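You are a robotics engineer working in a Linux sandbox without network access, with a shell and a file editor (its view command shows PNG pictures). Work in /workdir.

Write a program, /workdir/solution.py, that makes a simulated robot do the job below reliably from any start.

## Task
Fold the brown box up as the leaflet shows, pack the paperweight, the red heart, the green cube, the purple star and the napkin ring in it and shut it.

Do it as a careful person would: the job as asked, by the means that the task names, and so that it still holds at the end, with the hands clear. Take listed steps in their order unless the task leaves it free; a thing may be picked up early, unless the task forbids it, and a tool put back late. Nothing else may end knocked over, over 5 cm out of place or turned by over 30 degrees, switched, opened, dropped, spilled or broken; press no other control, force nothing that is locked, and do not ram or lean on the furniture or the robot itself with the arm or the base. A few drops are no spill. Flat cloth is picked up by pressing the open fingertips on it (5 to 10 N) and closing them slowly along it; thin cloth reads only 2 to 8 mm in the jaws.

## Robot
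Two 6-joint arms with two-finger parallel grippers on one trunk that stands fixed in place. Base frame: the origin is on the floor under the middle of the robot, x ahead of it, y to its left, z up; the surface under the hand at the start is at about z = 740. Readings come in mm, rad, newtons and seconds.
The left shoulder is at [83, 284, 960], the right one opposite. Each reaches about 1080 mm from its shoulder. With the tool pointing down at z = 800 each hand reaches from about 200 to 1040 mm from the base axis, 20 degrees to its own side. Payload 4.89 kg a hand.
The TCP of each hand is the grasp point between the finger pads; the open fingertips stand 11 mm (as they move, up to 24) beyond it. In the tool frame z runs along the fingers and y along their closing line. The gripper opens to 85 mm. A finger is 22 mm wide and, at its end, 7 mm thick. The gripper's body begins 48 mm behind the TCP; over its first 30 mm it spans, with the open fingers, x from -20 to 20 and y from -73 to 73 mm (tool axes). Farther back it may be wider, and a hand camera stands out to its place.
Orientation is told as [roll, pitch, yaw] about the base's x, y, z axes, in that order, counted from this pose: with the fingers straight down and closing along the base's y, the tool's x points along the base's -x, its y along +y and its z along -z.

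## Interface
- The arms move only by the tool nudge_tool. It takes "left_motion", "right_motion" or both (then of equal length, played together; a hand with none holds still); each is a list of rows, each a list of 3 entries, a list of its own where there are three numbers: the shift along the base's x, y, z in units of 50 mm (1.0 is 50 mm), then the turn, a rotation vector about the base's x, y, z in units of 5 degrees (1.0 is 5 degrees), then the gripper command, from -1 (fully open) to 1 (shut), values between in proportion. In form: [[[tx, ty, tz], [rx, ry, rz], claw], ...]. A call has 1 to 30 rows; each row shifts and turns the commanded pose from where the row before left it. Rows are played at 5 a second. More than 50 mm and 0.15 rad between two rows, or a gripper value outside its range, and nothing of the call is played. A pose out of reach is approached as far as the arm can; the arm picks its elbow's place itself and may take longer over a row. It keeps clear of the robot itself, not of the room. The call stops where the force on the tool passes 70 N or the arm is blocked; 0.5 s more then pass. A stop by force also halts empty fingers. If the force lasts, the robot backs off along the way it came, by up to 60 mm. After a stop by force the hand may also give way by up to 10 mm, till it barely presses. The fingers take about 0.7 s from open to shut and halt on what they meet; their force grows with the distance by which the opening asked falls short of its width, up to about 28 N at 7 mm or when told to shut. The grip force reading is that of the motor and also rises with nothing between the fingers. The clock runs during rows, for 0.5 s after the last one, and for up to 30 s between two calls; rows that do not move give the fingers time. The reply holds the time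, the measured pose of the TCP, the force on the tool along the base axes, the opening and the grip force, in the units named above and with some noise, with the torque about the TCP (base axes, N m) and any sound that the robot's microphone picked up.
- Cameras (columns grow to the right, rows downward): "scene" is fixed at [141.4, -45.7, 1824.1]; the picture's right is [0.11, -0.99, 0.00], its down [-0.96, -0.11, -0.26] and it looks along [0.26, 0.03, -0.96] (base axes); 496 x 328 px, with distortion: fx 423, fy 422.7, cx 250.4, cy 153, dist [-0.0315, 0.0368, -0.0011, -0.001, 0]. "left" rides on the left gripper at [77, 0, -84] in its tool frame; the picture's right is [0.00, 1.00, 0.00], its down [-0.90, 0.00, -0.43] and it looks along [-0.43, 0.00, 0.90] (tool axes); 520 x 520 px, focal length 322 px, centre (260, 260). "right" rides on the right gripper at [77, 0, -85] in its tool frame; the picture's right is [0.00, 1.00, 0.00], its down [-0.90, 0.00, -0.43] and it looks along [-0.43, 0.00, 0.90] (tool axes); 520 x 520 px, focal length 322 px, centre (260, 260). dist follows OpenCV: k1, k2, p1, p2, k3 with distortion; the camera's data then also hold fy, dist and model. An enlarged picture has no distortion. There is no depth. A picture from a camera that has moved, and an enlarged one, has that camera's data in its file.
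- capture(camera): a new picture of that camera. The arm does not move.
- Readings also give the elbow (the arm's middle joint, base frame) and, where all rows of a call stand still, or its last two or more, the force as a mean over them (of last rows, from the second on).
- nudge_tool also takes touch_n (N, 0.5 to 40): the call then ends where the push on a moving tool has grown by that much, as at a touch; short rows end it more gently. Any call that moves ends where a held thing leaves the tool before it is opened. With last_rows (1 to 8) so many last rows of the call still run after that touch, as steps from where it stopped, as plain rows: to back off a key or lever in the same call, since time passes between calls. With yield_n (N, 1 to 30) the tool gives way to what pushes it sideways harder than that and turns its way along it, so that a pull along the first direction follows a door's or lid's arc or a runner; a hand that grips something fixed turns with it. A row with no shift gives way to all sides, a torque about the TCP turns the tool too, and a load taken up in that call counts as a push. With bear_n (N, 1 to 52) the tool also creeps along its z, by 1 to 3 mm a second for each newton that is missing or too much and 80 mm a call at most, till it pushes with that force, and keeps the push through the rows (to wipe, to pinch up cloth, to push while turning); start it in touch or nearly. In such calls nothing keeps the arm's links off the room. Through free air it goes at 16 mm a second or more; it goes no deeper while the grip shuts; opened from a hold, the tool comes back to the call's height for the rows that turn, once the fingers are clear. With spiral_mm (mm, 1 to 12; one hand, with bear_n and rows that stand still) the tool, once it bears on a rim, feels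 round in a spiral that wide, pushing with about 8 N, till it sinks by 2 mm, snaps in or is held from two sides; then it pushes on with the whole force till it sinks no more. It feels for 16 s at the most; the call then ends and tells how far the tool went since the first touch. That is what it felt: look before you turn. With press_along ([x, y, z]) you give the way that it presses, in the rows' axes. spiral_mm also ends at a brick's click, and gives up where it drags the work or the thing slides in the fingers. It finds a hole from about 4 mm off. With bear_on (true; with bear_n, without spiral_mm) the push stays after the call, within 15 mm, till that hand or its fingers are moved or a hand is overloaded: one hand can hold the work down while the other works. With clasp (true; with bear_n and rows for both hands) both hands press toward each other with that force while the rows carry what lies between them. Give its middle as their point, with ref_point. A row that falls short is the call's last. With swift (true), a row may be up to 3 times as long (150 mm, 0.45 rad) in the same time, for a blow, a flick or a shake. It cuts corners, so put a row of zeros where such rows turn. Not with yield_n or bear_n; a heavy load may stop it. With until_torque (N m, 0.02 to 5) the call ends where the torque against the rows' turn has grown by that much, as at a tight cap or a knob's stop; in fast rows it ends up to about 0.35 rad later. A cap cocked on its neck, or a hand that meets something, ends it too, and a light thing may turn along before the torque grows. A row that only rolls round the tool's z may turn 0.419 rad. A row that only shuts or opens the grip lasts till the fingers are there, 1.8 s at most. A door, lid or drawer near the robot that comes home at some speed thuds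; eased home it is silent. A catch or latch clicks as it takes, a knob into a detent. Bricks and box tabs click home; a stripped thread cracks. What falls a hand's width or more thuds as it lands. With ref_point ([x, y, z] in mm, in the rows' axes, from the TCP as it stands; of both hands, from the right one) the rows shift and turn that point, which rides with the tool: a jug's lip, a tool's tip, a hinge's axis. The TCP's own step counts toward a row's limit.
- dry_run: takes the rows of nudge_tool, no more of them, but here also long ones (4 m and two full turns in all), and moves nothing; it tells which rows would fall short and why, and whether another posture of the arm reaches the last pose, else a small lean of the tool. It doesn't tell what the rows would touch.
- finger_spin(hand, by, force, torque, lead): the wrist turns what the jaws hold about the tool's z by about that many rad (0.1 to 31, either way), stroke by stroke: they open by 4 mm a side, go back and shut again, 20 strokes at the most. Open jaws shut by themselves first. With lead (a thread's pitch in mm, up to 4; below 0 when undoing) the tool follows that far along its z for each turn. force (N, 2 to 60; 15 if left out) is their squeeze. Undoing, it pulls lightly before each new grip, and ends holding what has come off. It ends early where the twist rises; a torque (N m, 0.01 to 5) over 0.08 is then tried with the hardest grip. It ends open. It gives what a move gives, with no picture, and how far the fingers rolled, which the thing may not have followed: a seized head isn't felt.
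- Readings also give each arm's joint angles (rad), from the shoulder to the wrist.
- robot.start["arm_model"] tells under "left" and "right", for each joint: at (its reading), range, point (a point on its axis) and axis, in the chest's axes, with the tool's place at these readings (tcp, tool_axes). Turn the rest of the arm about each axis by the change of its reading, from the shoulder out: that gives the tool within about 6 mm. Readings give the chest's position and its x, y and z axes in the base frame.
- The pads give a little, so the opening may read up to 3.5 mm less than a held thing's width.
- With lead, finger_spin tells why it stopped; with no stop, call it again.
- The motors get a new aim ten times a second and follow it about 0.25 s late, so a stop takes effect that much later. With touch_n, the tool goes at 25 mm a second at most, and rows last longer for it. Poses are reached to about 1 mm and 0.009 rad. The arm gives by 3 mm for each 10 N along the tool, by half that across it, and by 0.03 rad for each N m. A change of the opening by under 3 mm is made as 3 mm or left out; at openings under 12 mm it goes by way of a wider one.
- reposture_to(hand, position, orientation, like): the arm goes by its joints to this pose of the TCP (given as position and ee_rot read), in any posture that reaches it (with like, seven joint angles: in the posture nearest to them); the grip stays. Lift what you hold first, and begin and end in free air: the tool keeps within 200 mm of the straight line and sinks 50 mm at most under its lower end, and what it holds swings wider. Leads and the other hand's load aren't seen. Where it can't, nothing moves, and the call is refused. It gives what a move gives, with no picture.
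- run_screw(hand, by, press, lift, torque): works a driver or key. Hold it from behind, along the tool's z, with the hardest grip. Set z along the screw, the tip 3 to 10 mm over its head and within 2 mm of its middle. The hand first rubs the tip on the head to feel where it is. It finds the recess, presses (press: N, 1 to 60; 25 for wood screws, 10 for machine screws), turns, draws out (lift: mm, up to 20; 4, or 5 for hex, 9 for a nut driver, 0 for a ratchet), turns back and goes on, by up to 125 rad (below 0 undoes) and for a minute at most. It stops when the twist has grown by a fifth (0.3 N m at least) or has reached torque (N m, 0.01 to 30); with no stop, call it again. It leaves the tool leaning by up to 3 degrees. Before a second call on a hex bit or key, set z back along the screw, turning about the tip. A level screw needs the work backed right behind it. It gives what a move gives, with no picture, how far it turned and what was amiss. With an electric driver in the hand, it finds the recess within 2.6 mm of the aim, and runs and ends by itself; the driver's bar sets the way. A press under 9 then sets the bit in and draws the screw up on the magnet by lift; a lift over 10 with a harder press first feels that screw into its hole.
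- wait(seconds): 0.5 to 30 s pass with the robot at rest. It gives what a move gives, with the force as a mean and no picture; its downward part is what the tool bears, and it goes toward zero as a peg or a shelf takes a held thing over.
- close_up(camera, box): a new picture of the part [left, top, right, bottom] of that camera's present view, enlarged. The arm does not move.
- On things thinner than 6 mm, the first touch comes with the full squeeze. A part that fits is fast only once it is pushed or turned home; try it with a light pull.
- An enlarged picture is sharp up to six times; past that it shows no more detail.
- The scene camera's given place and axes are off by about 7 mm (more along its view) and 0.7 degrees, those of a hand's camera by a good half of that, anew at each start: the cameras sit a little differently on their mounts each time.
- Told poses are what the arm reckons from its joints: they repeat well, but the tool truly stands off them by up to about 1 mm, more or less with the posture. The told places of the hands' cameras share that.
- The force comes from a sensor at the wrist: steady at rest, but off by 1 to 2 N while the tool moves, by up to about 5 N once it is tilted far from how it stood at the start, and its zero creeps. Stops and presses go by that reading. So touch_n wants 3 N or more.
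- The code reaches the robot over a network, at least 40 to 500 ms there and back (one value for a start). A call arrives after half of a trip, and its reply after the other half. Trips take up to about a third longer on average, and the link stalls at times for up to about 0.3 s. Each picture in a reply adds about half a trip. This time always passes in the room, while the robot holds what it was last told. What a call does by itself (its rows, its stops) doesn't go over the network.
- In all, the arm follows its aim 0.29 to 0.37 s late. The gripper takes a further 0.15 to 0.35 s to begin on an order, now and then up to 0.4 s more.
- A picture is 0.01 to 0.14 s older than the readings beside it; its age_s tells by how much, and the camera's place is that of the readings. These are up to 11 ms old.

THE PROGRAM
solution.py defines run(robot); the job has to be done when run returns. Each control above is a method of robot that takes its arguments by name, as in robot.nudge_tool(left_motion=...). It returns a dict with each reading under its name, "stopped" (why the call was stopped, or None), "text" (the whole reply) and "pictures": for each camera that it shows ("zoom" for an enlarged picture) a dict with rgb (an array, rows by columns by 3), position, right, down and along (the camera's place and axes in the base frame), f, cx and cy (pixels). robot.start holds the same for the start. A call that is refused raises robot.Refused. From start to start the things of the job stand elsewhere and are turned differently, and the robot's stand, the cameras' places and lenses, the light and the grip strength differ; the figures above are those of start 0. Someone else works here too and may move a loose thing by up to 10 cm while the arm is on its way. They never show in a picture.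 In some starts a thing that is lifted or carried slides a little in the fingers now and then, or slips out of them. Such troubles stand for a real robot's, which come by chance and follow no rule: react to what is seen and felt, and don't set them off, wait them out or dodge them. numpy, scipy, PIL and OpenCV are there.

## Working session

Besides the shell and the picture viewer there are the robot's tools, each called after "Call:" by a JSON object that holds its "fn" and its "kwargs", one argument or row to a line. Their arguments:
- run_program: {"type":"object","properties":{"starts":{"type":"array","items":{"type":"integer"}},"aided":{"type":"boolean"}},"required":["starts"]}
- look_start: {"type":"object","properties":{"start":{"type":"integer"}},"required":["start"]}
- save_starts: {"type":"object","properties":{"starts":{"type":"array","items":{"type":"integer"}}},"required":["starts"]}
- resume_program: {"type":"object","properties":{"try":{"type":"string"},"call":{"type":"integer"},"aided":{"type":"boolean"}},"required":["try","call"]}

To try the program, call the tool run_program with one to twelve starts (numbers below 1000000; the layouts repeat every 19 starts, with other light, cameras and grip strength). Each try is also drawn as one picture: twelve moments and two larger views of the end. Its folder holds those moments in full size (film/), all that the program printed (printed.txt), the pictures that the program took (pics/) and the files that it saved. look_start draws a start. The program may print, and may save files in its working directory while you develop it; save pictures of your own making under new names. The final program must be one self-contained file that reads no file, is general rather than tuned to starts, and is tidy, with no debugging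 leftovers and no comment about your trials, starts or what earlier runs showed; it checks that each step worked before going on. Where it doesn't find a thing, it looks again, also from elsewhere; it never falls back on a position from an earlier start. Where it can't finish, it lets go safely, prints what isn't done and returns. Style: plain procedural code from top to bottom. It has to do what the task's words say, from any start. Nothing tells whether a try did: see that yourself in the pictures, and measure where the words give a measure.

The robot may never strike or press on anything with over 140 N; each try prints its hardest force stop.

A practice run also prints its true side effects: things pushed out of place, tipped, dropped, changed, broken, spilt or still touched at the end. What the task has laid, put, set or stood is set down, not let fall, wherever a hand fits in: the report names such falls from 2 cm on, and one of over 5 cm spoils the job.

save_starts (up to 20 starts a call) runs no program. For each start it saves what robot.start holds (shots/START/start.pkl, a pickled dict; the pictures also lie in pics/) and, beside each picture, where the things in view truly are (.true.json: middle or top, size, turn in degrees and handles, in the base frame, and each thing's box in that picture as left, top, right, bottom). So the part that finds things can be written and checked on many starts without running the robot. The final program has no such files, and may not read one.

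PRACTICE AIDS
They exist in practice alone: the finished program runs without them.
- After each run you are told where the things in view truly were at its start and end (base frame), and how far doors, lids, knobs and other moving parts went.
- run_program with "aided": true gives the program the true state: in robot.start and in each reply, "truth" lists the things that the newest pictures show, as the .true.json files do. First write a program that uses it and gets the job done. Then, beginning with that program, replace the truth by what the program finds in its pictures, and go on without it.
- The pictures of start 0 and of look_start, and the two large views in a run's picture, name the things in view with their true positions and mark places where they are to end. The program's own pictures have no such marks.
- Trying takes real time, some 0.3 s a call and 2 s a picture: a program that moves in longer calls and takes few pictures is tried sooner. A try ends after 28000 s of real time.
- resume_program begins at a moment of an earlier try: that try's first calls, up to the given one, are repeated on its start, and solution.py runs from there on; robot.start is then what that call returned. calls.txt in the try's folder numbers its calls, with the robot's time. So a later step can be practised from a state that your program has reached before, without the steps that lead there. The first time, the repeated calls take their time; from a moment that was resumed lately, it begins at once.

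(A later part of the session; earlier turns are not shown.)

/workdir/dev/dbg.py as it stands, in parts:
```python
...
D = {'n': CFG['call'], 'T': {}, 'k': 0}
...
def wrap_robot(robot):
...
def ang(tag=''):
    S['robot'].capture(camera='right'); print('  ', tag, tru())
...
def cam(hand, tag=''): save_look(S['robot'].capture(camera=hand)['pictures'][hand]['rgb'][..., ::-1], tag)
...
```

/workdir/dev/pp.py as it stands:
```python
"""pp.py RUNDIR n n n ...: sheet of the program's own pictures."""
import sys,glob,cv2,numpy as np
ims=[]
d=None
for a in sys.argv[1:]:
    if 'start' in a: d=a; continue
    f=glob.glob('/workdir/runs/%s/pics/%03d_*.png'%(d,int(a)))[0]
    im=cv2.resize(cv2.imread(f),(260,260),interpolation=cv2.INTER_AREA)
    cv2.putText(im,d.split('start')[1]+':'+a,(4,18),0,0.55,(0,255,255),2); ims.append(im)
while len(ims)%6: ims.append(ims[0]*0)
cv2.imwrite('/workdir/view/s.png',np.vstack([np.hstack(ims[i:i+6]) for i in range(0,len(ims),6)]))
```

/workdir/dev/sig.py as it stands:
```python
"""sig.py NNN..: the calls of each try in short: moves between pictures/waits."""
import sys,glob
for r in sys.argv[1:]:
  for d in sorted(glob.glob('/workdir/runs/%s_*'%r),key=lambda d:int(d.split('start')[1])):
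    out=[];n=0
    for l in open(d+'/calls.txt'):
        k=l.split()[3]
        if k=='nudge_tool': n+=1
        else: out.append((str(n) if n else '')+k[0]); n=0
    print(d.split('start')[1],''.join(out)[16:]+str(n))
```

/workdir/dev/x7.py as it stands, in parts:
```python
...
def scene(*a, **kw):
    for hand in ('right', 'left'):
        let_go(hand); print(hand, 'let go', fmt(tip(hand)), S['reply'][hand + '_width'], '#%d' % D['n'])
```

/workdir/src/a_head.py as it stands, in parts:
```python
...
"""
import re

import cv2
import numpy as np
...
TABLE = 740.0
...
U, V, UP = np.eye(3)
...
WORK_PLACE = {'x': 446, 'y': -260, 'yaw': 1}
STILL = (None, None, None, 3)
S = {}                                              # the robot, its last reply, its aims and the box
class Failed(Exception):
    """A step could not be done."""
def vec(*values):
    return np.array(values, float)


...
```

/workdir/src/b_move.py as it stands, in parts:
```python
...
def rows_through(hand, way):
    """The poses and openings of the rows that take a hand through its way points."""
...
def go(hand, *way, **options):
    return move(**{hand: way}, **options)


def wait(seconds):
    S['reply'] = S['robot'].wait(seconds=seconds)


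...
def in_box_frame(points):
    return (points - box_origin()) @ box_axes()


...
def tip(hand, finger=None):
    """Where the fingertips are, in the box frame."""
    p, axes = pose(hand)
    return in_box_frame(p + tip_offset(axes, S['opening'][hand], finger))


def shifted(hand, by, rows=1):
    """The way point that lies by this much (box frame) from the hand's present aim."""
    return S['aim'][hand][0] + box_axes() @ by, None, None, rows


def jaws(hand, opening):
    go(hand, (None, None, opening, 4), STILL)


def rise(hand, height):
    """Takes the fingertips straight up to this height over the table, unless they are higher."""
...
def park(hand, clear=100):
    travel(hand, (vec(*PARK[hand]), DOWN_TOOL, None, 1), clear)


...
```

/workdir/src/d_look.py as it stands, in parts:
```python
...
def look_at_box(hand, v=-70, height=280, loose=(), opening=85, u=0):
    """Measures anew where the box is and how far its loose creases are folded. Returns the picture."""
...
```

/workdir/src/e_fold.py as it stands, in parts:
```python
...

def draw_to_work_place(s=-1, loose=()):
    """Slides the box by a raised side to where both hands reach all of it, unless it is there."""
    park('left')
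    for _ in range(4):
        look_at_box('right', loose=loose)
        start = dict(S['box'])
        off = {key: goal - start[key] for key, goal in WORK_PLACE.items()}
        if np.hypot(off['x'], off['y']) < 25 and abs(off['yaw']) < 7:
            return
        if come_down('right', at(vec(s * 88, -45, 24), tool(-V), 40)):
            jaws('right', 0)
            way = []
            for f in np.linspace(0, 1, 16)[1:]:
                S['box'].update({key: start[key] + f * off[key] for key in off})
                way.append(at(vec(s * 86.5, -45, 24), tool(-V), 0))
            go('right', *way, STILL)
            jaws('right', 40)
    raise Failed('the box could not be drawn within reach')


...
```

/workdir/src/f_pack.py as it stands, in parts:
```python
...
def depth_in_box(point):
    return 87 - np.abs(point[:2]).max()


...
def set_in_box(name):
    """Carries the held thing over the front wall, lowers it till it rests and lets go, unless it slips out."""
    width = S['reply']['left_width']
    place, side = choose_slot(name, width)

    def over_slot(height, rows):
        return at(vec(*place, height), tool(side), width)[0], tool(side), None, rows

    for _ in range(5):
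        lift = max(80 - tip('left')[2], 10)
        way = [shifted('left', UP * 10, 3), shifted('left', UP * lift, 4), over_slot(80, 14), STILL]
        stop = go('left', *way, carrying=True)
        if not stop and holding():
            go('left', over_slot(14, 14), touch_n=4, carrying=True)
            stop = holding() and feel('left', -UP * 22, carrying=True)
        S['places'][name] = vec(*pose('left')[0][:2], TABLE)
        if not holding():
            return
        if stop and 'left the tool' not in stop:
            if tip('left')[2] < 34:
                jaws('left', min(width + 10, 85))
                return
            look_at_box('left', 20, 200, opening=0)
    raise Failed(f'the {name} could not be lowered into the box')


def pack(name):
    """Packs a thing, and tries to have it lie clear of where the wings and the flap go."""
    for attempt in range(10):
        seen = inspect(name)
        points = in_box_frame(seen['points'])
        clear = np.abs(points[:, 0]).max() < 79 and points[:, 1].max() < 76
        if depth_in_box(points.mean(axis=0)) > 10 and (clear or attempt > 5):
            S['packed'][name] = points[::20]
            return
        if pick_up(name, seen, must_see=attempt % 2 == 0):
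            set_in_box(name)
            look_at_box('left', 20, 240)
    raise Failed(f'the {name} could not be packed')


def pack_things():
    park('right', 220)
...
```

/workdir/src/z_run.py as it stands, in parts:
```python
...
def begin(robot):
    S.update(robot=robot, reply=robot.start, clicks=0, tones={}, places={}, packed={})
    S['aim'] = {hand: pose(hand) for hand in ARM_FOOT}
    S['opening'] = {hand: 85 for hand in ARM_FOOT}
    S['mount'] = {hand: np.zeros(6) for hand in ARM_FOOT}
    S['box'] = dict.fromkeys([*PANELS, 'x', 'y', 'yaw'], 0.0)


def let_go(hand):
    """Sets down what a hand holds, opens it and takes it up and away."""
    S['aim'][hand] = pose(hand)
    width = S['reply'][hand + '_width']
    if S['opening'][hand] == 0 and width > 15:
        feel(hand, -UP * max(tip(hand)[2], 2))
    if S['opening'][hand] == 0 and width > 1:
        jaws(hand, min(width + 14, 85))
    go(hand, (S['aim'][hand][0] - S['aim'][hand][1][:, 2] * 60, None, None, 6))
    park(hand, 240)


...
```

```bash
cd /workdir && python3 dev/sig.py 063; ls runs/063_start404/pics/*.png | xargs -n1 basename | tail -16 | tr '\n' ' '; tail -45 runs/063_start404/calls.txt | tr '\n' ';'; ls runs/063_start404/film
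```

```text
101 c18w3c4c7c6c12w3c2w4w3c4c6c2w4w3c1c12w2c24w1w6c2c4w4c6c13w3c12w3c12w3c4c8c2c1c1c1c10c1c1c1c10c1c1c1c10c1c1c1c10c1c1c1c10c1c1c9w3w2c2c1
202 c12w3c4c7c6c13w3c2w4w3c4c6c2w4w3c1c12w2c25w1w6c2c4w4c6c12w3c12w3c12w3c4c8c2c1c1c1c10c1c1c1c10c1c1c1c10c1c1c1c10c1c1c1c10c1c1c9w3w2c2c1
303 c16w3c4c7c6c12w3c2w4w3c4c6c2w4w3c1c12w2c24w1w6c2c4w4c6c12w3c12w3c12w3c4c8c2c1c1c10c1c1c1c10c1c1c1c10c1c1c1c10c1c1c1c10c1c1c9w3w2c2c1
404 c18w3c4c7c6c12w3c2w4w3c4c6c2w4w3c1c13w2c24w1w6c2c4w4c6c12w3c12w3c12w3c4c8c2c1c1c10c1c1c1c9c1c1c1c1c12
505 c12w3c4c7c6c12w3c2w4w3c4c6c2w4w3c1c12w2c25w1w6c2c4w4c6c12w3c12w3c12w3c4c8c2c1c1c2c1c10c1c1c1c10c1c1c1c10c1c1c1c10c1c1c1c10c1c1c9w3w2c2c1
606 c13w3c4c7c6c16w3c2w4w3c4c6c2w4w3c1c12w2c24w1w6c2c4w4c6c12w3c13w3c12w3c4c8c2c1c1c10c1c1c1c10c1c1c1c10c1c1c1c10c1c1c1c10c1c1c9w3w2c2c1
707 c12w3c4c7c6c15w3c2w4w3c4c6c2w4w3c1c14w2c24w1w6c2c4w4c6c12w3c12w3c12w3c4c8c2c1c1c2c1c10c1c1c1c10c1c1c1c10c1c1c1c10c1c1c1c10c1c1c9w3w2c2c1
808 c17w3c4c7c6c12w3c2w4w3c4c6c2w4w3c1c12w2c24w1w6c2c4w4c6c12w3c12w3c12w3c4c8c2c1c1c1c2c1c10c1c1c1c10c1c1c1c10c1c1c1c10c1c1c1c10c1c1c9w3w2c2c1
909 c13w3c4c7c6c16w3c2w4w3c4c6c2w4w3c1c12w2c24w1w6c2c4w4c6c10w3c12w3c12w3c4c8c2c1c1c10c1c1c1c10c1c1c1c2c1c10c1c1c1c10c1c1c1c10c1c1c9w3w2c2c1
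1010 c13w3c4c7c6c17w3c2w4w3c4c6c2w4w3c1c13w2c24w1w6c2c4w4c6c11w3c12w3c12w3c4c8c2c1c1c10c1c1c1c1c1c10c1c1c1c10c1c1c1c10c1c1c1c10c1c1c9w3w2c2c1
1111 c13w3c4c7c6c16w3c2w4w3c4c6c2w4w3c1c11w2c24w1w6c2c4w4c6c12w3c13w3c11w3c4c8c2c1c1c1c10c1c1c1c10c1c1c1c10c1c1c1c10c1c1c1c10c1c1c9w3w2c2c1
1212 c12w3c4c7c6c15w3c2w4w3c4c6c2w4w3c1c12w2c23w1w6c2c4w4c6c12w3c12w3c12w3c4c8c2c1c1c10c1c1c1c10c1c1c1c10c1c1c1c10c1c1c1c10c1c1c9w3w2c2c1
270_right.png 289_right.png 294_right.png 304_right.png 307_left.png 309_left.png 311_left.png 323_left.png 325_left.png 327_left.png 329_left.png 340_left.png 342_left.png 344_left.png 346_left.png 348_left.png 268 696.5 s nudge_tool;269 699.9 s nudge_tool;270 705.6 s nudge_tool;271 709.4 s nudge_tool;272 711.7 s nudge_tool;273 714.5 s nudge_tool;274 716.3 s nudge_tool;275 720.4 s nudge_tool;276 720.7 s capture;277 723.7 s nudge_tool;278 724.0 s capture;279 728.4 s nudge_tool;280 728.7 s capture;281 731.2 s nudge_tool;282 731.5 s capture;283 734.3 s nudge_tool;284 736.4 s nudge_tool;285 738.4 s nudge_tool;286 742.5 s nudge_tool;287 748.3 s nudge_tool;288 752.0 s nudge_tool;289 753.9 s nudge_tool;290 755.7 s nudge_tool;291 760.1 s nudge_tool;292 760.3 s capture;293 763.0 s nudge_tool;294 763.3 s capture;295 766.0 s nudge_tool;296 766.3 s capture;297 769.9 s nudge_tool;298 770.2 s capture;299 773.7 s nudge_tool;300 773.9 s capture;301 777.4 s nudge_tool;302 779.4 s nudge_tool;303 781.4 s nudge_tool;304 785.3 s nudge_tool;305 789.7 s nudge_tool;306 791.9 s nudge_tool;307 794.0 s nudge_tool;308 801.0 s nudge_tool;309 804.1 s nudge_tool;310 806.7 s nudge_tool;311 808.9 s nudge_tool;312 810.5 s nudge_tool;00_0s.png
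01_31s.png
02_75s.png
03_98s.png
04_132s.png
05_191s.png
06_247s.png
07_350s.png
08_435s.png
09_542s.png
10_748s.png
11_811s.png
```

View /workdir/runs/063_start404/film.png

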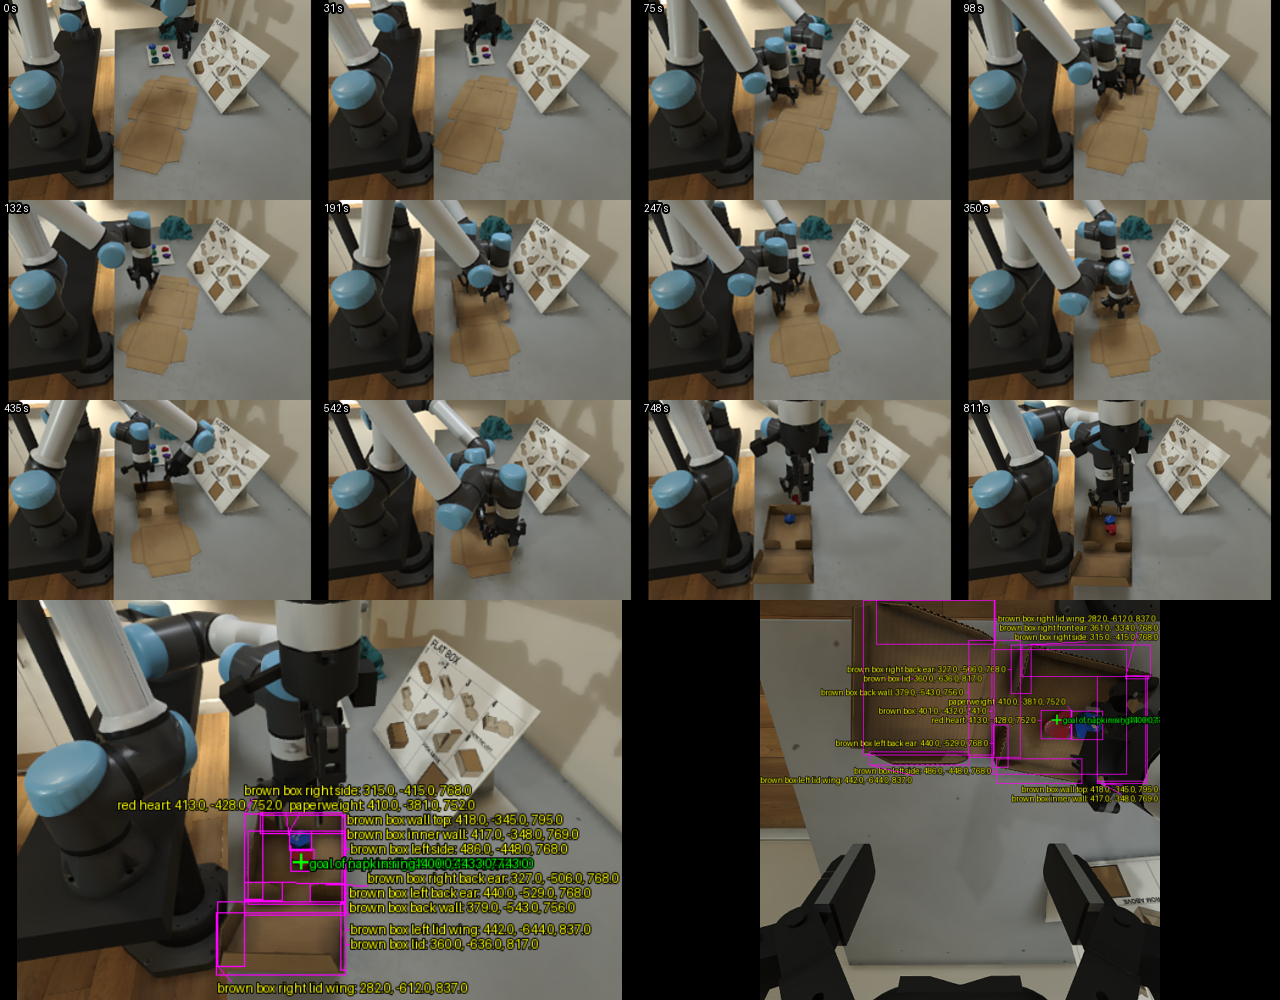

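```bash
cd /workdir && python3 dev/pp.py 063_start404 323 325 327 329 340 342 344 346 348 && python3 - <<'E'
import cv2,numpy as np
s=cv2.imread('/workdir/view/s.png')
f=cv2.imread('/workdir/runs/063_start404/film/10_748s.png'); print(f.shape)
g=cv2.imread('/workdir/runs/063_start404/film/11_811s.png')
s[260:520,780:1170]=cv2.resize(f,(390,260)); s[260:520,1170:1560]=cv2.resize(g,(390,260))
cv2.imwrite('/workdir/view/s.png',s)
E
cat dev/build.py; cat dev/dbg.py
```

```text
(400, 640, 3)
"""build.py steps(comma list or a:b) [try:state] [x=extra.py] [only=a,b] [looks=0] [stops=0]"""
import sys,glob,pickle,re
src=''.join(open(f).read() for f in sorted(glob.glob('/workdir/src/*.py')))
cfg=dict(call=0,state=None,only=[],looks=1,stops=1); extra=''
steps=re.findall(r"^    \((\w+), '.*'\),$",src[src.index('STEPS = ['):],re.M)
if sys.argv[1]=='final':
    open('/workdir/solution.py','w').write(src); compile(src,'s','exec'); sys.exit()
a=sys.argv[1]
if ':' in a:
    i,j=a.split(':'); cfg['steps']=steps[steps.index(i) if i else 0:steps.index(j)+1 if j else None]
else: cfg['steps']=a.split(',')
for a in sys.argv[2:]:
    if a.startswith('x='): extra=open('/workdir/dev/'+a[2:]).read()
    elif a.startswith('only='): cfg['only']=a[5:].split(',')
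    elif '=' in a: k,v=a.split('='); cfg[k]=int(v)
    else:
        t,s=a.split(':'); d=glob.glob(f'/workdir/runs/{t}*')[0]; n,st=pickle.load(open(f'{d}/state_{s}.pkl','rb'))
        cfg['call']=n; cfg['state']=pickle.dumps(st); print('resume',d.split('/')[-1],'call',n)
open('/workdir/solution.py','w').write(src+'\nCFG = '+repr(cfg)+'\n'+open('/workdir/dev/dbg.py').read()+'\n'+extra)
compile(open('/workdir/solution.py').read(),'s','exec')


# ================= practice only
import pickle, traceback, sys, types
D = {'n': CFG['call'], 'T': {}, 'k': 0}
def fmt(v): return '(' + ' '.join('%.1f' % x for x in v) + ')'
def wrap_robot(robot):
    ns = types.SimpleNamespace(start=robot.start, Refused=robot.Refused)
    def mk(name):
        def f(**kw):
            r = getattr(robot, name)(**kw); D['n'] += 1
            if 'truth' in r:
                D['last'] = r['truth']
                for t in r['truth']: D['T'][t['name']] = t
            for l in r.get('text', '').splitlines():
                if 'heard' in l and 'click, click' not in l: print('   #%d' % D['n'], l[:80])
            if r.get('stopped') and 'as much as' not in r['stopped'] and CFG['stops']: print('   #%d' % D['n'], r['stopped'][:62])
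            return r
        return f
    for name in ('nudge_tool', 'capture', 'wait', 'close_up', 'dry_run', 'reposture_to'): setattr(ns, name, mk(name))
    return ns
ABB = {'left side': 'FS', 'right side': 'NS', 'left wing': 'FWg', 'right wing': 'NWg'}
def tru():
    if 'last' not in D: return ''
    a = {t['name'][10:]: t['now'] for t in D['last'] if 'moves' in t}
    b = D['T'].get('brown box')
    s = 'true %d %d %d t%s ' % (b['centre'][0], b['centre'][1], b['yaw'] % 360 - 180, b['tilt']) if b else ''
    return s + ' '.join('%s=%.0f' % (''.join(x[0] for x in k.split()).upper(), v) for k, v in sorted(a.items()) if abs(v) > 1.5 and (not CFG['only'] or any(o in k for o in CFG['only'])))
def ang(tag=''):
    S['robot'].capture(camera='right'); print('  ', tag, tru())
def save_look(im, tag=''):
    im = im.copy(); cv2.putText(im, tag, (4, 16), 0, 0.55, (0, 255, 255), 2); D['k'] += 1; cv2.imwrite('look_%03d.png' % D['k'], im)
def draw(pic, box):
    im = pic['rgb'][..., ::-1].copy(); _, _, px, n = outline(pic, box)
    if len(px):
        for p, s in zip(px, find_edges(pic, px, n, 3)): cv2.circle(im, (int(p[0] * 16), int(p[1] * 16)), 14, (0, 255, 0) if abs(s) < 1.5 else (0, 0, 255), -1, cv2.LINE_AA, 4)
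    return im
def scene(tag='', size=420, c=(0, -60, 30)):
    if 'sc' not in D: D['sc'] = S['robot'].capture(camera='scene')['pictures']['scene']
    sc = D['sc']; d = box_origin() + box_axes() @ c - sc['position']; z = d @ sc['along']
    q = vec(sc['cx'] + sc['f'] * (d @ sc['right']) / z, sc['cy'] + sc['f'] * (d @ sc['down']) / z); k = size / 2 * sc['f'] / z
    b = [max(0, q[0] - 1.5 * k), max(0, q[1] - k), min(496, q[0] + 1.5 * k), min(328, q[1] + k)]
    save_look(S['robot'].close_up(camera='scene', box=[int(x) for x in b])['pictures']['zoom']['rgb'][..., ::-1], tag)
def cam(hand, tag=''): save_look(S['robot'].capture(camera=hand)['pictures'][hand]['rgb'][..., ::-1], tag)
_picture = picture
def picture(hand):
    D['pic'] = _picture(hand); return D['pic']
_look = look_at_box
def look_at_box(hand, *a, **kw):
    try: return _look(hand, *a, **kw)
    finally:
        b = S['box']; save_look(draw(D['pic'], b), '#%d' % D['n'])
        if CFG['looks'] or b['share'] < 0.68: print('  look %d %s %.1f %.1f %.1f' % (D['k'], hand[0], b['x'], b['y'], b['yaw']), *['%s=%.0f' % (k, b[k]) for k in kw.get('loose', ())], 'q %.2f/%d' % (b['share'], b['points']), '|', tru())
_hook = hook_up
def hook_up(hand, crease, out, *a, **kw):
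    n = D['n']; r = _hook(hand, crease, out, *a, **kw)
    if not r or D['n'] - n > 16: print('  hook', r, '#%d..%d' % (n, D['n']), fmt(tip(hand, out)), fmt(force(hand)))
    return r
_sight = sight
def sight(pic, name):
    r = _sight(pic, name)
    if pic['position'][2] < 1250:
        t = D['T'].get(name)
        if CFG['looks'] > 1 or not r or r['share'] < 0.65: print('  sight', name[-5:], 'none' if r is None else '%s %.2f' % (fmt(r['middle'][:2] - (t['centre'][:2] if t else 0)), r['share']))
        im = pic['rgb'][..., ::-1].copy(); c = project(pic, r['middle'] if r else S['places'][name]); c = np.clip(c, 80, 440).astype(int)
        im = cv2.resize(im[c[1] - 80:c[1] + 80, c[0] - 80:c[0] + 80], None, fx=2, fy=2)
        if r:
            m = np.zeros((320, 320), np.uint8); q = np.clip(np.int32((project(pic, r['points'] + UP * (6 + THINGS[name][1])) - c + 80) * 2), 0, 319); m[q[:, 1], q[:, 0]] = 1
            cv2.drawContours(im, cv2.findContours(cv2.morphologyEx(m, cv2.MORPH_CLOSE, np.ones((5, 5))), 0, 1)[0], -1, (0, 255, 255), 1)
            cv2.putText(im, '%.2f' % r['share'], (4, 20), 0, 0.7, (0, 0, 0), 2)
        D['s'] = D.get('s', 0) + 1; cv2.imwrite('sight_%03d.png' % D['s'], im)
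    return r
_grip = choose_grip
def choose_grip(name, seen, play):
    r = _grip(name, seen, play); D['grip'] = r
    if depth_in_box(r[0]) > -60: print('  grip', name, fmt(r[0][:2]), 'side', fmt(r[1][:2]), 'w %.0f room %.0f #%d' % (r[2], room(r[0], np.cross(UP, r[1]), r[2] + play, obstacles_to(name)), D['n']))
    return r
_set = set_in_box
def set_in_box(name):
    w = S['reply']['left_width']; n = D['n']
    try: return _set(name)
    finally:
        if abs(D['grip'][2] - w) > 3 or CFG['looks'] or not 4 < tip('left')[2] < 11: print('  %s planned %.1f got %.1f calls %d..%d tip %s' % (name, D['grip'][2], w, n, D['n'], fmt(tip('left'))))
SHOW = {'fold_sides': ['x', 'y', 'yaw'], 'fold_ears': ['x', 'y', 'yaw', 'far side', 'near side'], 'roll_inner_wall': ['front'], 'fold_wings_and_flap': ['floor'], 'set_tray_down': ['far wing', 'near wing', 'flap'], 'pack_things': ['back']}
def run(robot):
    if 'left_position' not in robot.start: robot.start.update(robot.wait(seconds=0.5)); D['n'] += 1
    begin(wrap_robot(robot))
    if CFG['state']: S.update(pickle.loads(CFG['state']))
    try:
        for name in CFG['steps']:
            pickle.dump((D['n'], {k: v for k, v in S.items() if k not in ('robot', 'reply')}), open('state_%s.pkl' % name, 'wb'))
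            print('==', name[:16], '#%d' % D['n'], *['%s=%.0f' % (k, S['box'][k]) for k in SHOW.get(name, ())], tru() if name == 'fold_back_wall' else '')
            globals()[name]()
        pickle.dump((D['n'], {k: v for k, v in S.items() if k not in ('robot', 'reply')}), open('state_end.pkl', 'wb'))
        print('== end #%d t=%.0f' % (D['n'], S['reply']['time']))
    except Exception:
        print(' < '.join(l.strip()[20:] for l in traceback.format_exc().splitlines()[::-1] if 'File' in l), traceback.format_exc().splitlines()[-1]); print('#%d' % D['n'], {h: (fmt(tip(h)), fmt(force(h))) for h in ARM_FOOT}); scene('failed')
_lid = fit_lid
def fit_lid(pics, box):
    b = _lid(pics, box)
    for p in pics: save_look(draw(p, b), '#%d' % D['n'])
    print('  lid fit %.0f/%.0f/%.0f:%d,%.2f' % (b['back'], b['lid'], b['flap'], b['points'], b['share']), tru())
    return b
_hold = hold_down
def hold_down(hand, point, *a, **kw):
    n = D['n']; _hold(hand, point, *a, **kw)
    if D['n'] - n > 12 or CFG['looks'] or np.linalg.norm(tip(hand) - point) > 9: print('  hold', hand, '#%d..%d' % (n, D['n']), fmt(tip(hand) - point))
```

View /workdir/view/s.png

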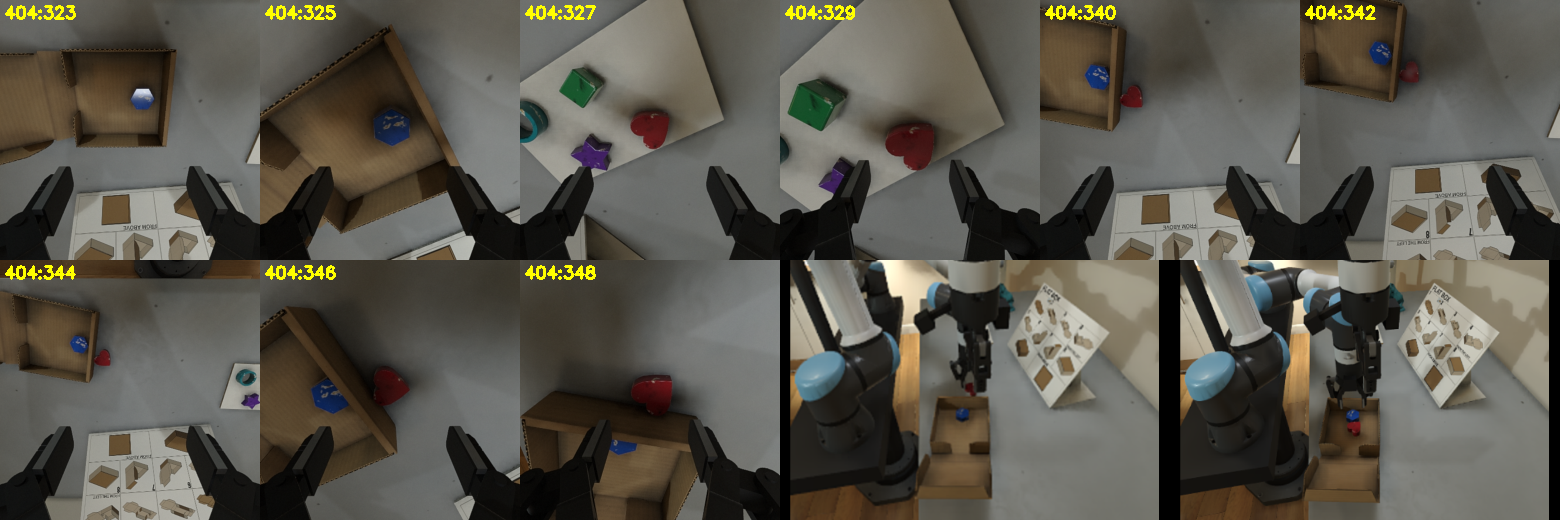

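```bash
cd /workdir && cat > dev/x9.py <<'E'
def run(robot):
    robot.start.update(robot.wait(seconds=0.5))
    begin(wrap_robot(robot))
    S['box'].update(x=450, y=-260, yaw=0); S['opening']['left'] = 0
    print(S['reply']['text'][:600])
    print('tip', tip('left'))
    cam('left', 'left cam')
    for t in D['last']:
        if t['name'] in ('red heart', 'brown box'): print(t)
    p = tip('left')
    scene('zoom', 160, p)
    ang()
    print([t for t in D['T'].values() if t['name'] in ('red heart', 'brown box')])
E
python3 dev/build.py pack_things x=x9.py
```

```text
(no output)
```

Call:
{"fn": "resume_program", "kwargs": {
  "try": "063_start404",
  "call": 287,
  "aided": true
}}

```text
start 404: the program ran to its end; ended at 751 s after 5 calls; force stops 0; side effects: order heart is still touched; picture: runs/064_start404/film.png
truly, at the start (base frame, mm): brown box middle [496.0, -262.0, 741.0], turned 155.0 degrees; paperweight middle [507.0, 262.0, 757.0], turned 178.0 degrees; brown box inside top [495.0, -263.0, 743.0], turned 155.0 degrees; red heart middle [581.0, 216.0, 757.0], turned -171.0 degrees; green cube middle [504.0, 174.0, 762.0], turned -160.0 degrees; purple star middle [579.0, 125.0, 757.0], turned -149.0 degrees; napkin ring middle [501.0, 86.0, 759.0], turned -138.0 degrees; brown box front wall middle [546.0, -155.0, 741.0], turned to -0.0 degrees (shut 90.0, open 0.0); brown box left front ear middle [648.0, -204.0, 741.0], turned to -0.0 degrees (shut 90.0, open 0.0); brown box left side middle [598.0, -310.0, 741.0], turned to 0.0 degrees (shut 90.0, open 0.0); brown box wall top middle [559.0, -128.0, 741.0], turned to -0.0 degrees (shut 90.0, open 0.0); brown box inner wall middle [572.0, -101.0, 741.0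], turned to -0.0 degrees (shut 90.0, open 0.0); box leaflet middle [793.0, -172.0, 873.0], turned -84.0 degrees; brown box right front ear middle [444.0, -107.0, 741.0], turned to -0.0 degrees (shut 90.0, open 0.0); brown box right side middle [394.0, -214.0, 741.0], turned to 0.0 degrees (shut 90.0, open 0.0); brown box back wall middle [446.0, -369.0, 741.0], turned to -0.0 degrees (shut 90.0, open 0.0)
truly, at the end (base frame, mm): brown box middle [401.0, -424.0, 741.0], turned 170.0 degrees; paperweight middle [409.0, -374.0, 752.0], turned 141.0 degrees; brown box inside top [401.0, -426.0, 743.0], turned 170.0 degrees; red heart middle [455.0, -315.0, 810.0], turned 135.0 degrees; brown box wall top middle [417.0, -337.0, 795.0], turned to 86.0 degrees (shut 90.0, open 0.0); brown box front wall middle [417.0, -334.0, 768.0], turned to 89.5 degrees (shut 90.0, open 0.0); brown box left front ear middle [473.0, -347.0, 768.0], turned to 89.6 degrees (shut 90.0, open 0.0); brown box inner wall middle [416.0, -341.0, 769.0], turned to 93.2 degrees (shut 90.0, open 0.0); brown box right front ear middle [360.0, -327.0, 768.0], turned to 89.6 degrees (shut 90.0, open 0.0); brown box left side middle [487.0, -439.0, 768.0], turned to 89.2 degrees (shut 90.0, open 0.0); brown box right side middle [316.0, -409.0, 768.0], turned to 89.2 degrees (shut 90.0, open 0.0); brown box left back ear middle [443.0, -521.0, 768.0], turned to 91.1 degrees (shut 90.0, open 0.0); brown box right back ear middle [330.0, -501.0, 768.0], turned to 91.0 degrees (shut 90.0, open 0.0); brown box back wall middle [382.0, -536.0, 756.0], turned to 33.4 degrees (shut 90.0, open 0.0); brown box lid flap middle [353.0, -702.0, 885.0], turned to 58.5 degrees (shut 90.0, open 0.0); brown box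 left lid wing middle [447.0, -636.0, 836.0], turned to 90.7 degrees (shut 90.0, open 0.0)
truly, parts that move: brown box front wall turns from 90 (shut) to 0 (open) degrees: -0 at the start, -0 to 92.8 on the way, 89.5 at the end; brown box left front ear turns from 90 (shut) to 0 (open) degrees: -0 at the start, -26.6 to 160.7 on the way, 89.6 at the end; brown box left side turns from 90 (shut) to 0 (open) degrees: 0 at the start, 0 to 145.9 on the way, 89.2 at the end; brown box wall top turns from 90 (shut) to 0 (open) degrees: -0 at the start, -0 to 91.8 on the way, 86 at the end; brown box inner wall turns from 90 (shut) to 0 (open) degrees: -0 at the start, -1.5 to 123 on the way, 93.2 at the end; brown box right front ear turns from 90 (shut) to 0 (open) degrees: -0 at the start, -13.6 to 158.5 on the way, 89.6 at the end; brown box right side turns from 90 (shut) to 0 (open) degrees: 0 at the start, 0 to 141.2 on the way, 89.2 at the end; brown box back wall turns from 90 (shut) to 0 (open) degrees: -0 at the start, -0.2 to 90.5 on the way, 33.4 at the end
time: 749.6
left_position: [450.0, -319.7, 841.2]
left_ee_rot: [-0.005, -0.005, -1.566]
left_ft_force: [0.1, -0.3, -0.7]
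left_mean force: [0.08, -0.13, -0.68]
left_torque: [0.04, 0.03, 0.0]
left_width: 43.2
left_gripper_force: 22.4
left_joint angles: [0.923, 0.972, 0.0, 0.902, 1.874, 1.564, -0.642]
left_elbow: [266.0, 136.0, 1200.1]
right_position: [420.1, -599.5, 1100.5]
right_ee_rot: [0.003, 0.002, 0.0]
right_ft_force: [0.3, -0.2, 0.3]
right_mean force: [0.23, -0.09, 0.29]
right_torque: [0.04, 0.05, 0.0]
right_width: 84.8
right_gripper_force: 0.1
right_joint angles: [-0.803, -0.264, 0.0, 1.9
tip [ -0.12000367 -59.82115886  77.08382216]
{'name': 'brown box', 'centre': [401.0, -424.0, 741.0], 'size': [173.0, 183.0, 3.0], 'yaw': 170.0, 'tilt': 0, 'foot_top_z': [740.0, 743.0]}
{'name': 'red heart', 'centre': [455.0, -315.0, 810.0], 'size': [48.0, 44.0, 18.0], 'yaw': 135.0, 'tilt': 25, 'foot_top_z': [788.0, 832.0]}
    true 401 -424 -10 t0 BW=33 FW=90 IW=93 LBE=91 LFE=90 LLW=91 LS=89 LF=58 RBE=91 RFE=90 RS=89 WT=86
[{'name': 'brown box', 'centre': [401.0, -424.0, 741.0], 'size': [173.0, 183.0, 3.0], 'yaw': 170.0, 'tilt': 0, 'foot_top_z': [740.0, 743.0]}, {'name': 'red heart', 'centre': [455.0, -315.0, 810.0], 'size': [48.0, 44.0, 18.0], 'yaw': 135.0, 'tilt': 25, 'foot_top_z': [788.0, 832.0]}]
```

```bash
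cd /workdir && python3 dev/build.py final && python3 - <<'E'
import cv2,numpy as np,glob
fs=sorted(glob.glob('/workdir/runs/064_start404/look_*.png'))
ims=[cv2.imread(f) for f in fs]
ims=[cv2.resize(i,(int(i.shape[1]*420/i.shape[0]),420)) for i in ims]
cv2.imwrite('/workdir/view/s.png',np.hstack(ims))
E
```

```text
(no output)
```

View /workdir/view/s.png

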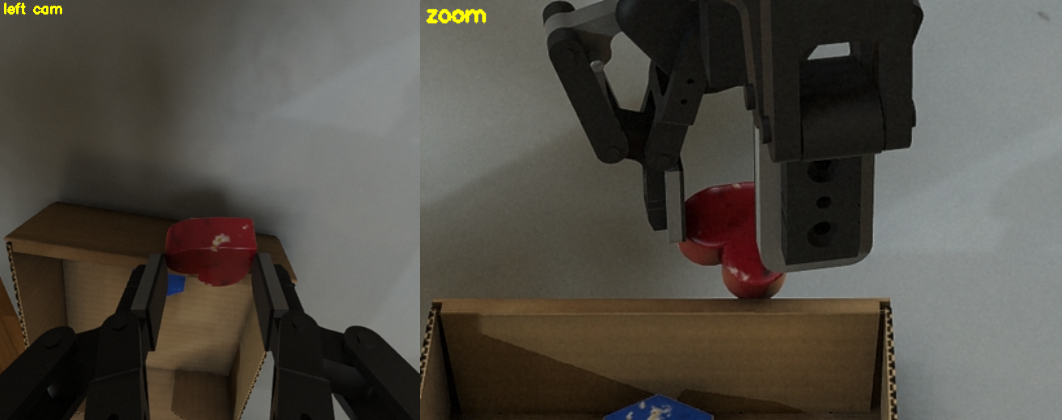

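```bash
cd /workdir && python3 - <<'E'
def rep(f,a,b):
    s=open(f).read(); assert s.count(a)==1,(f,a); open(f,'w').write(s.replace(a,b))
rep('src/f_pack.py','''def set_in_box(name):''','''def carried_over(p, axes, rows=1):
    """The way point of a held thing: low, but near the box so high that it may slide down in the jaws."""
    return vec(*p[:2], TABLE + np.interp(depth_in_box(in_box_frame(p)), (-130, -50), (100, 130))), axes, None, rows


def set_in_box(name):''')
rep('src/f_pack.py','''        lift = max(80 - tip('left')[2], 10)
        way = [shifted('left', UP * 10, 3), shifted('left', UP * lift, 4), over_slot(80, 14), STILL]
        stop = go('left', *way, carrying=True)
''','''        way = [shifted('left', UP * 10, 3), carried_over(*S['aim']['left'], 4)]
        way += [carried_over(p, axes) for p, axes, _ in rows_through('left', [over_slot(80, 14)])]
        stop = go('left', *way, over_slot(80, 2), STILL, carrying=True)
''')
rep('src/f_pack.py','''            if tip('left')[2] < 34:''','''            if tip('left')[2] < 48:''')
rep('src/f_pack.py','''            look_at_box('left', 20, 240)
    raise Failed(f'the {name} could not be packed')''','''            look_at_box('left', 20, 240)
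            if not at_work_place(35, 10):
                draw_to_work_place()
                park('right', 220)
    raise Failed(f'the {name} could not be packed')''')
rep('src/e_fold.py','''def draw_to_work_place(s=-1, loose=()):''','''def at_work_place(distance=25, angle=7):
    x, y, yaw = (S['box'][key] - goal for key, goal in WORK_PLACE.items())
    return np.hypot(x, y) < distance and abs(yaw) < angle


def draw_to_work_place(s=-1, loose=()):''')
rep('src/e_fold.py','''        start = dict(S['box'])
        off = {key: goal - start[key] for key, goal in WORK_PLACE.items()}
        if np.hypot(off['x'], off['y']) < 25 and abs(off['yaw']) < 7:
            return
''','''        if at_work_place():
            return
        start = dict(S['box'])
''')
rep('src/e_fold.py','''                S['box'].update({key: start[key] + f * off[key] for key in off})
''','''                S['box'].update({key: start[key] + f * (goal - start[key]) for key, goal in WORK_PLACE.items()})
''')
rep('src/z_run.py','''    go(hand, (S['aim'][hand][0] - S['aim'][hand][1][:, 2] * 60, None, None, 6))
    park(hand, 240)
''','''    with suppress(Failed):                          # near the end of its reach a hand gets less high
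        go(hand, (S['aim'][hand][0] - S['aim'][hand][1][:, 2] * 60, None, None, 6))
        rise(hand, 240)
    park(hand, 60)
''')
rep('src/a_head.py','''import re
''','''import re
from contextlib import suppress
''')
E
python3 dev/build.py : looks=0 stops=1 only=zzz; cat dev/x4.py | head -40
```

```text
# emulate slips: the wrapper opens the jaws in the middle of a carry, shuts them again and reports that the thing left
_wr = wrap_robot
def wrap_robot(robot):
    ns = _wr(robot); plain = ns.nudge_tool
    def nudge(**kw):
        rows = kw.get('left_motion')
        if D.get('arm') and rows and len(rows) > 18 and 'touch_n' not in kw:
            k = D.pop('arm'); k = k if k > 0 else len(rows) + k; r = plain(left_motion=rows[:k]); print('  slip at', fmt(in_box_frame(vec(*r['left_position']))), '#%d' % D['n'])
            z = [[0, 0, 0], [0, 0, 0]]
            plain(left_motion=[z + [-0.4]]); r = plain(left_motion=[z + [1]] * 5)
            r = dict(r, stopped='stopped in row %d (left hand): the held thing left the tool' % k)
            return r
        return plain(**kw)
    ns.nudge_tool = nudge
    return ns
_set2 = set_in_box
def set_in_box(name):
    plan = D.setdefault('plan', CFG.get('plan') or {'paperweight': -4, 'green cube': -5, 'napkin ring': -4, 'purple star': -4, 'red heart': -7})
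    if name in plan: D['arm'] = plan.pop(name)
    return _set2(name)
```

Call:
{"fn": "run_program", "kwargs": {
  "starts": [404,47,40],
  "aided": true
}}

```text
start 404: the program ran to its end; ended at 978 s after 368 calls; force stops 0; side effects: none; picture: runs/065_start404/film.png
truly, at the start (base frame, mm): brown box middle [496.0, -262.0, 741.0], turned 155.0 degrees; paperweight middle [507.0, 262.0, 757.0], turned 178.0 degrees; brown box inside top [495.0, -263.0, 743.0], turned 155.0 degrees; red heart middle [581.0, 216.0, 757.0], turned -171.0 degrees; green cube middle [504.0, 174.0, 762.0], turned -160.0 degrees; purple star middle [579.0, 125.0, 757.0], turned -149.0 degrees; napkin ring middle [501.0, 86.0, 759.0], turned -138.0 degrees; brown box front wall middle [546.0, -155.0, 741.0], turned to -0.0 degrees (shut 90.0, open 0.0); brown box left front ear middle [648.0, -204.0, 741.0], turned to -0.0 degrees (shut 90.0, open 0.0); brown box left side middle [598.0, -310.0, 741.0], turned to 0.0 degrees (shut 90.0, open 0.0); brown box wall top middle [559.0, -128.0, 741.0], turned to -0.0 degrees (shut 90.0, open 0.0); brown box inner wall middle [572.0, -101.0, 741.0], turned to -0.0 degrees (shut 90.0, open 0.0); box leaflet middle [793.0, -172.0, 873.0], turned -84.0 degrees; brown box right front ear middle [444.0, -107.0, 741.0], turned to -0.0 degrees (shut 90.0, open 0.0); brown box right side middle [394.0, -214.0, 741.0], turned to 0.0 degrees (shut 90.0, open 0.0); brown box back wall middle [446.0, -369.0, 741.0], turned to -0.0 degrees (shut 90.0, open 0.0)
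truly, at the end (base frame, mm): brown box middle [449.0, -261.0, 741.0], turned -179.0 degrees; small carrying board middle [542.0, 173.0, 744.0], turned 178.0 degrees; brown box back wall middle [450.0, -353.0, 768.0], turned to 87.7 degrees (shut 90.0, open 0.0)
truly, parts that move: brown box front wall turns from 90 (shut) to 0 (open) degrees: -0 at the start, -0 to 91.8 on the way, 89.5 at the end; brown box left front ear turns from 90 (shut) to 0 (open) degrees: -0 at the start, -26.8 to 160.1 on the way, 89.6 at the end; brown box left side turns from 90 (shut) to 0 (open) degrees: 0 at the start, 0 to 146 on the way, 89.5 at the end; brown box wall top turns from 90 (shut) to 0 (open) degrees: -0 at the start, -0 to 91 on the way, 85.5 at the end; brown box inner wall turns from 90 (shut) to 0 (open) degrees: -0 at the start, -0 to 124.1 on the way, 93.7 at the end; brown box right front ear turns from 90 (shut) to 0 (open) degrees: -0 at the start, -15.9 to 158 on the way, 89.6 at the end; brown box right side turns from 90 (shut) to 0 (open) degrees: 0 at the start, 0 to 142 on the way, 89.5 at the end; brown box back wall turns from 90 (shut) to 0 (open) degrees: -0 at the start, -0.2 to 90.5 on the way, 87.7 at the end
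== survey #0 
== fold_sides #17 x=496 y=-263 yaw=-25 
   #47 stopped in row 4 (left hand): the held thing left the tool; th
== fold_ears #83 x=445 y=-261 yaw=0 far side=85 near side=83 
   #96 stopped in row 4 (left hand): the held thing left the tool; th
== raise_front_wall #119 
== roll_inner_wall #137 front=49 
== lock_inner_wall #150 
   #151 stopped in row 3 (left hand): the held thing left the tool; th
   #152 stopped in row 6 (left hand): the held thing left the tool; th
   #155 stopped in row 4 (right hand): the held thing left the tool; t
== fold_back_wall #172 true 447 -261 0 t0 
== fold_wings_and_f #185 floor=35 
== set_tray_down #246 far wing=91 near wing=90 flap=60 
== pack_things #257 back=31 
== shut_lid #345 
  lid fit 88/92/90:363,0.91 true 449 -261 1 t0 
== end #368 t=978

start 47: the program ran to its end; ended at 892 s after 368 calls; force stops 0; side effects: none; picture: runs/065_start47/film.png
truly, at the start (base frame, mm): brown box middle [404.0, -183.0, 741.0], turned -173.0 degrees; paperweight middle [375.0, 76.0, 757.0], turned -77.0 degrees; brown box inside top [404.0, -185.0, 743.0], turned -173.0 degrees; red heart middle [400.0, 159.0, 757.0], turned -66.0 degrees; green cube middle [460.0, 95.0, 762.0], turned -55.0 degrees; purple star middle [488.0, 181.0, 757.0], turned -44.0 degrees; napkin ring middle [546.0, 115.0, 759.0], turned -33.0 degrees; teal t-shirt middle [707.0, 468.0, 786.0], its own corners (two of the hem, then the upper outer ends) [[712.0, 496.0, 786.0], [614.0, 458.0, 741.0], [690.0, 494.0, 741.0], [780.0, 349.0, 741.0]], the middle of its top edge [695.0, 439.0, 747.0], 12% lying open; brown box left side middle [516.0, -170.0, 741.0], turned to 0.0 degrees (shut 90.0, open 0.0); small carrying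 board middle [452.0, 132.0, 744.0], turned -77.0 degrees; brown box left back ear middle [530.0, -287.0, 741.0], turned to 0.0 degrees (shut 90.0, open 0.0); brown box left front ear middle [503.0, -54.0, 741.0], turned to -0.0 degrees (shut 90.0, open 0.0); brown box back wall middle [418.0, -301.0, 741.0], turned to -0.0 degrees (shut 90.0, open 0.0); brown box front wall middle [390.0, -66.0, 741.0], turned to -0.0 degrees (shut 90.0, open 0.0); brown box wall top middle [387.0, -36.0, 741.0], turned to -0.0 degrees (shut 90.0, open 0.0); brown box left lid wing middle [533.0, -405.0, 741.0], turned to 0.0 degrees (shut 90.0, open 0.0)
truly, at the end (base frame, mm): brown box middle [456.0, -261.0, 741.0], turned -176.0 degrees; small carrying board middle [452.0, 132.0, 744.0], turned -77.0 degrees; brown box back wall middle [462.0, -353.0, 768.0], turned to 87.6 degrees (shut 90.0, open 0.0)
truly, parts that move: brown box left side turns from 90 (shut) to 0 (open) degrees: 0 at the start, 0 to 145.4 on the way, 89.4 at the end; brown box left back ear turns from 90 (shut) to 0 (open) degrees: 0 at the start, -25.1 to 156.6 on the way, 89.5 at the end; brown box left front ear turns from 90 (shut) to 0 (open) degrees: -0 at the start, -25.2 to 157.1 on the way, 89.6 at the end; brown box back wall turns from 90 (shut) to 0 (open) degrees: -0 at the start, -0.6 to 90.5 on the way, 87.6 at the end; brown box front wall turns from 90 (shut) to 0 (open) degrees: -0 at the start, -0 to 91.9 on the way, 89.5 at the end; brown box wall top turns from 90 (shut) to 0 (open) degrees: -0 at the start, -0 to 92.2 on the way, 86.2 at the end; brown box left lid wing turns from 90 (shut) to 0 (open) degrees: 0 at the start, 0 to 156.2 on the way, 91.4 at the end; brown box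 lid flap turns from 90 (shut) to 0 (open) degrees: 0 at the start, 0 to 107.6 on the way, 86.9 at the end
== survey #0 
== fold_sides #17 x=402 y=-183 yaw=7 
   #42 stopped in row 4 (left hand): the held thing left the tool; th
== fold_ears #83 x=449 y=-262 yaw=3 far side=85 near side=82 
   #96 stopped in row 4 (left hand): the held thing left the tool; th
== raise_front_wall #119 
== roll_inner_wall #137 front=48 
   #150 stopped in row 4 (left hand): the held thing left the tool; th
== lock_inner_wall #151 
   #154 stopped in row 4 (right hand): the held thing left the tool; t
== fold_back_wall #171 true 452 -261 3 t0 
== fold_wings_and_f #184 floor=35 
== set_tray_down #244 far wing=91 near wing=90 flap=57 
== pack_things #255 back=32 
== shut_lid #345 
  lid fit 88/92/90:329,0.77 true 456 -261 4 t0 
== end #368 t=892

start 40: the program ran to its end; ended at 919 s after 371 calls; force stops 0; side effects: none; picture: runs/065_start40/film.png
truly, at the start (base frame, mm): brown box middle [414.0, -248.0, 741.0], turned -169.0 degrees; paperweight middle [490.0, 208.0, 757.0], turned 128.0 degrees; brown box inside top [414.0, -250.0, 743.0], turned -169.0 degrees; red heart middle [503.0, 121.0, 757.0], turned 139.0 degrees; green cube middle [421.0, 154.0, 762.0], turned 150.0 degrees; purple star middle [432.0, 65.0, 757.0], turned 161.0 degrees; napkin ring middle [351.0, 100.0, 759.0], turned 172.0 degrees; brown box left back ear middle [546.0, -343.0, 741.0], turned to 0.0 degrees (shut 90.0, open 0.0); box leaflet middle [806.0, -243.0, 873.0], turned -100.0 degrees; brown box left side middle [525.0, -227.0, 741.0], turned to -0.0 degrees (shut 90.0, open 0.0); brown box left lid wing middle [558.0, -460.0, 741.0], turned to 0.0 degrees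 (shut 90.0, open 0.0); brown box back wall middle [435.0, -364.0, 741.0], turned to -0.0 degrees (shut 90.0, open 0.0); teal t-shirt middle [707.0, 469.0, 786.0], its own corners (two of the hem, then the upper outer ends) [[712.0, 496.0, 786.0], [614.0, 458.0, 741.0], [690.0, 495.0, 741.0], [780.0, 349.0, 741.0]], the middle of its top edge [695.0, 440.0, 747.0], 12% lying open; small carrying board middle [444.0, 124.0, 744.0], turned 128.0 degrees; brown box lid middle [456.0, -475.0, 741.0], turned to 0.0 degrees (shut 90.0, open 0.0); brown box left front ear middle [503.0, -111.0, 741.0], turned to -0.0 degrees (shut 90.0, open 0.0)
truly, at the end (base frame, mm): brown box middle [455.0, -254.0, 741.0], turned -177.0 degrees; small carrying board middle [444.0, 124.0, 744.0], turned 128.0 degrees; brown box back wall middle [460.0, -347.0, 768.0], turned to 87.7 degrees (shut 90.0, open 0.0)
truly, parts that move: brown box left back ear turns from 90 (shut) to 0 (open) degrees: 0 at the start, -25.3 to 157 on the way, 89.5 at the end; brown box left side turns from 90 (shut) to 0 (open) degrees: -0 at the start, -0 to 145.4 on the way, 89.5 at the end; brown box left lid wing turns from 90 (shut) to 0 (open) degrees: 0 at the start, 0 to 155.5 on the way, 90.6 at the end; brown box back wall turns from 90 (shut) to 0 (open) degrees: -0 at the start, -0.2 to 90.5 on the way, 87.7 at the end; brown box lid turns from 90 (shut) to 0 (open) degrees: 0 at the start, -1.2 to 93.3 on the way, 93.3 at the end; brown box left front ear turns from 90 (shut) to 0 (open) degrees: -0 at the start, -25.3 to 157.4 on the way, 89.6 at the end; brown box lid flap turns from 90 (shut) to 0 (open) degrees: 0 at the start, 0 to 104.3 on the way, 86.4 at the end; brown box right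 lid wing turns from 90 (shut) to 0 (open) degrees: 0 at the start, 0 to 152.3 on the way, 88.8 at the end
== survey #0 
== fold_sides #17 x=412 y=-248 yaw=11 
   #43 stopped in row 4 (left hand): the held thing left the tool; th
== fold_ears #83 x=450 y=-260 yaw=3 far side=85 near side=83 
   #96 stopped in row 4 (left hand): the held thing left the tool; th
== raise_front_wall #119 
== roll_inner_wall #137 front=49 
   #150 stopped in row 4 (left hand): the held thing left the tool; th
== lock_inner_wall #151 
   #154 stopped in row 4 (right hand): the held thing left the tool; t
== fold_back_wall #171 true 452 -258 3 t0 
== fold_wings_and_f #184 floor=35 
== set_tray_down #245 far wing=90 near wing=89 flap=60 
== pack_things #256 back=31 
== shut_lid #348 
  lid fit 88/92/90:378,0.96 true 455 -254 3 t0 
== end #371 t=919
```

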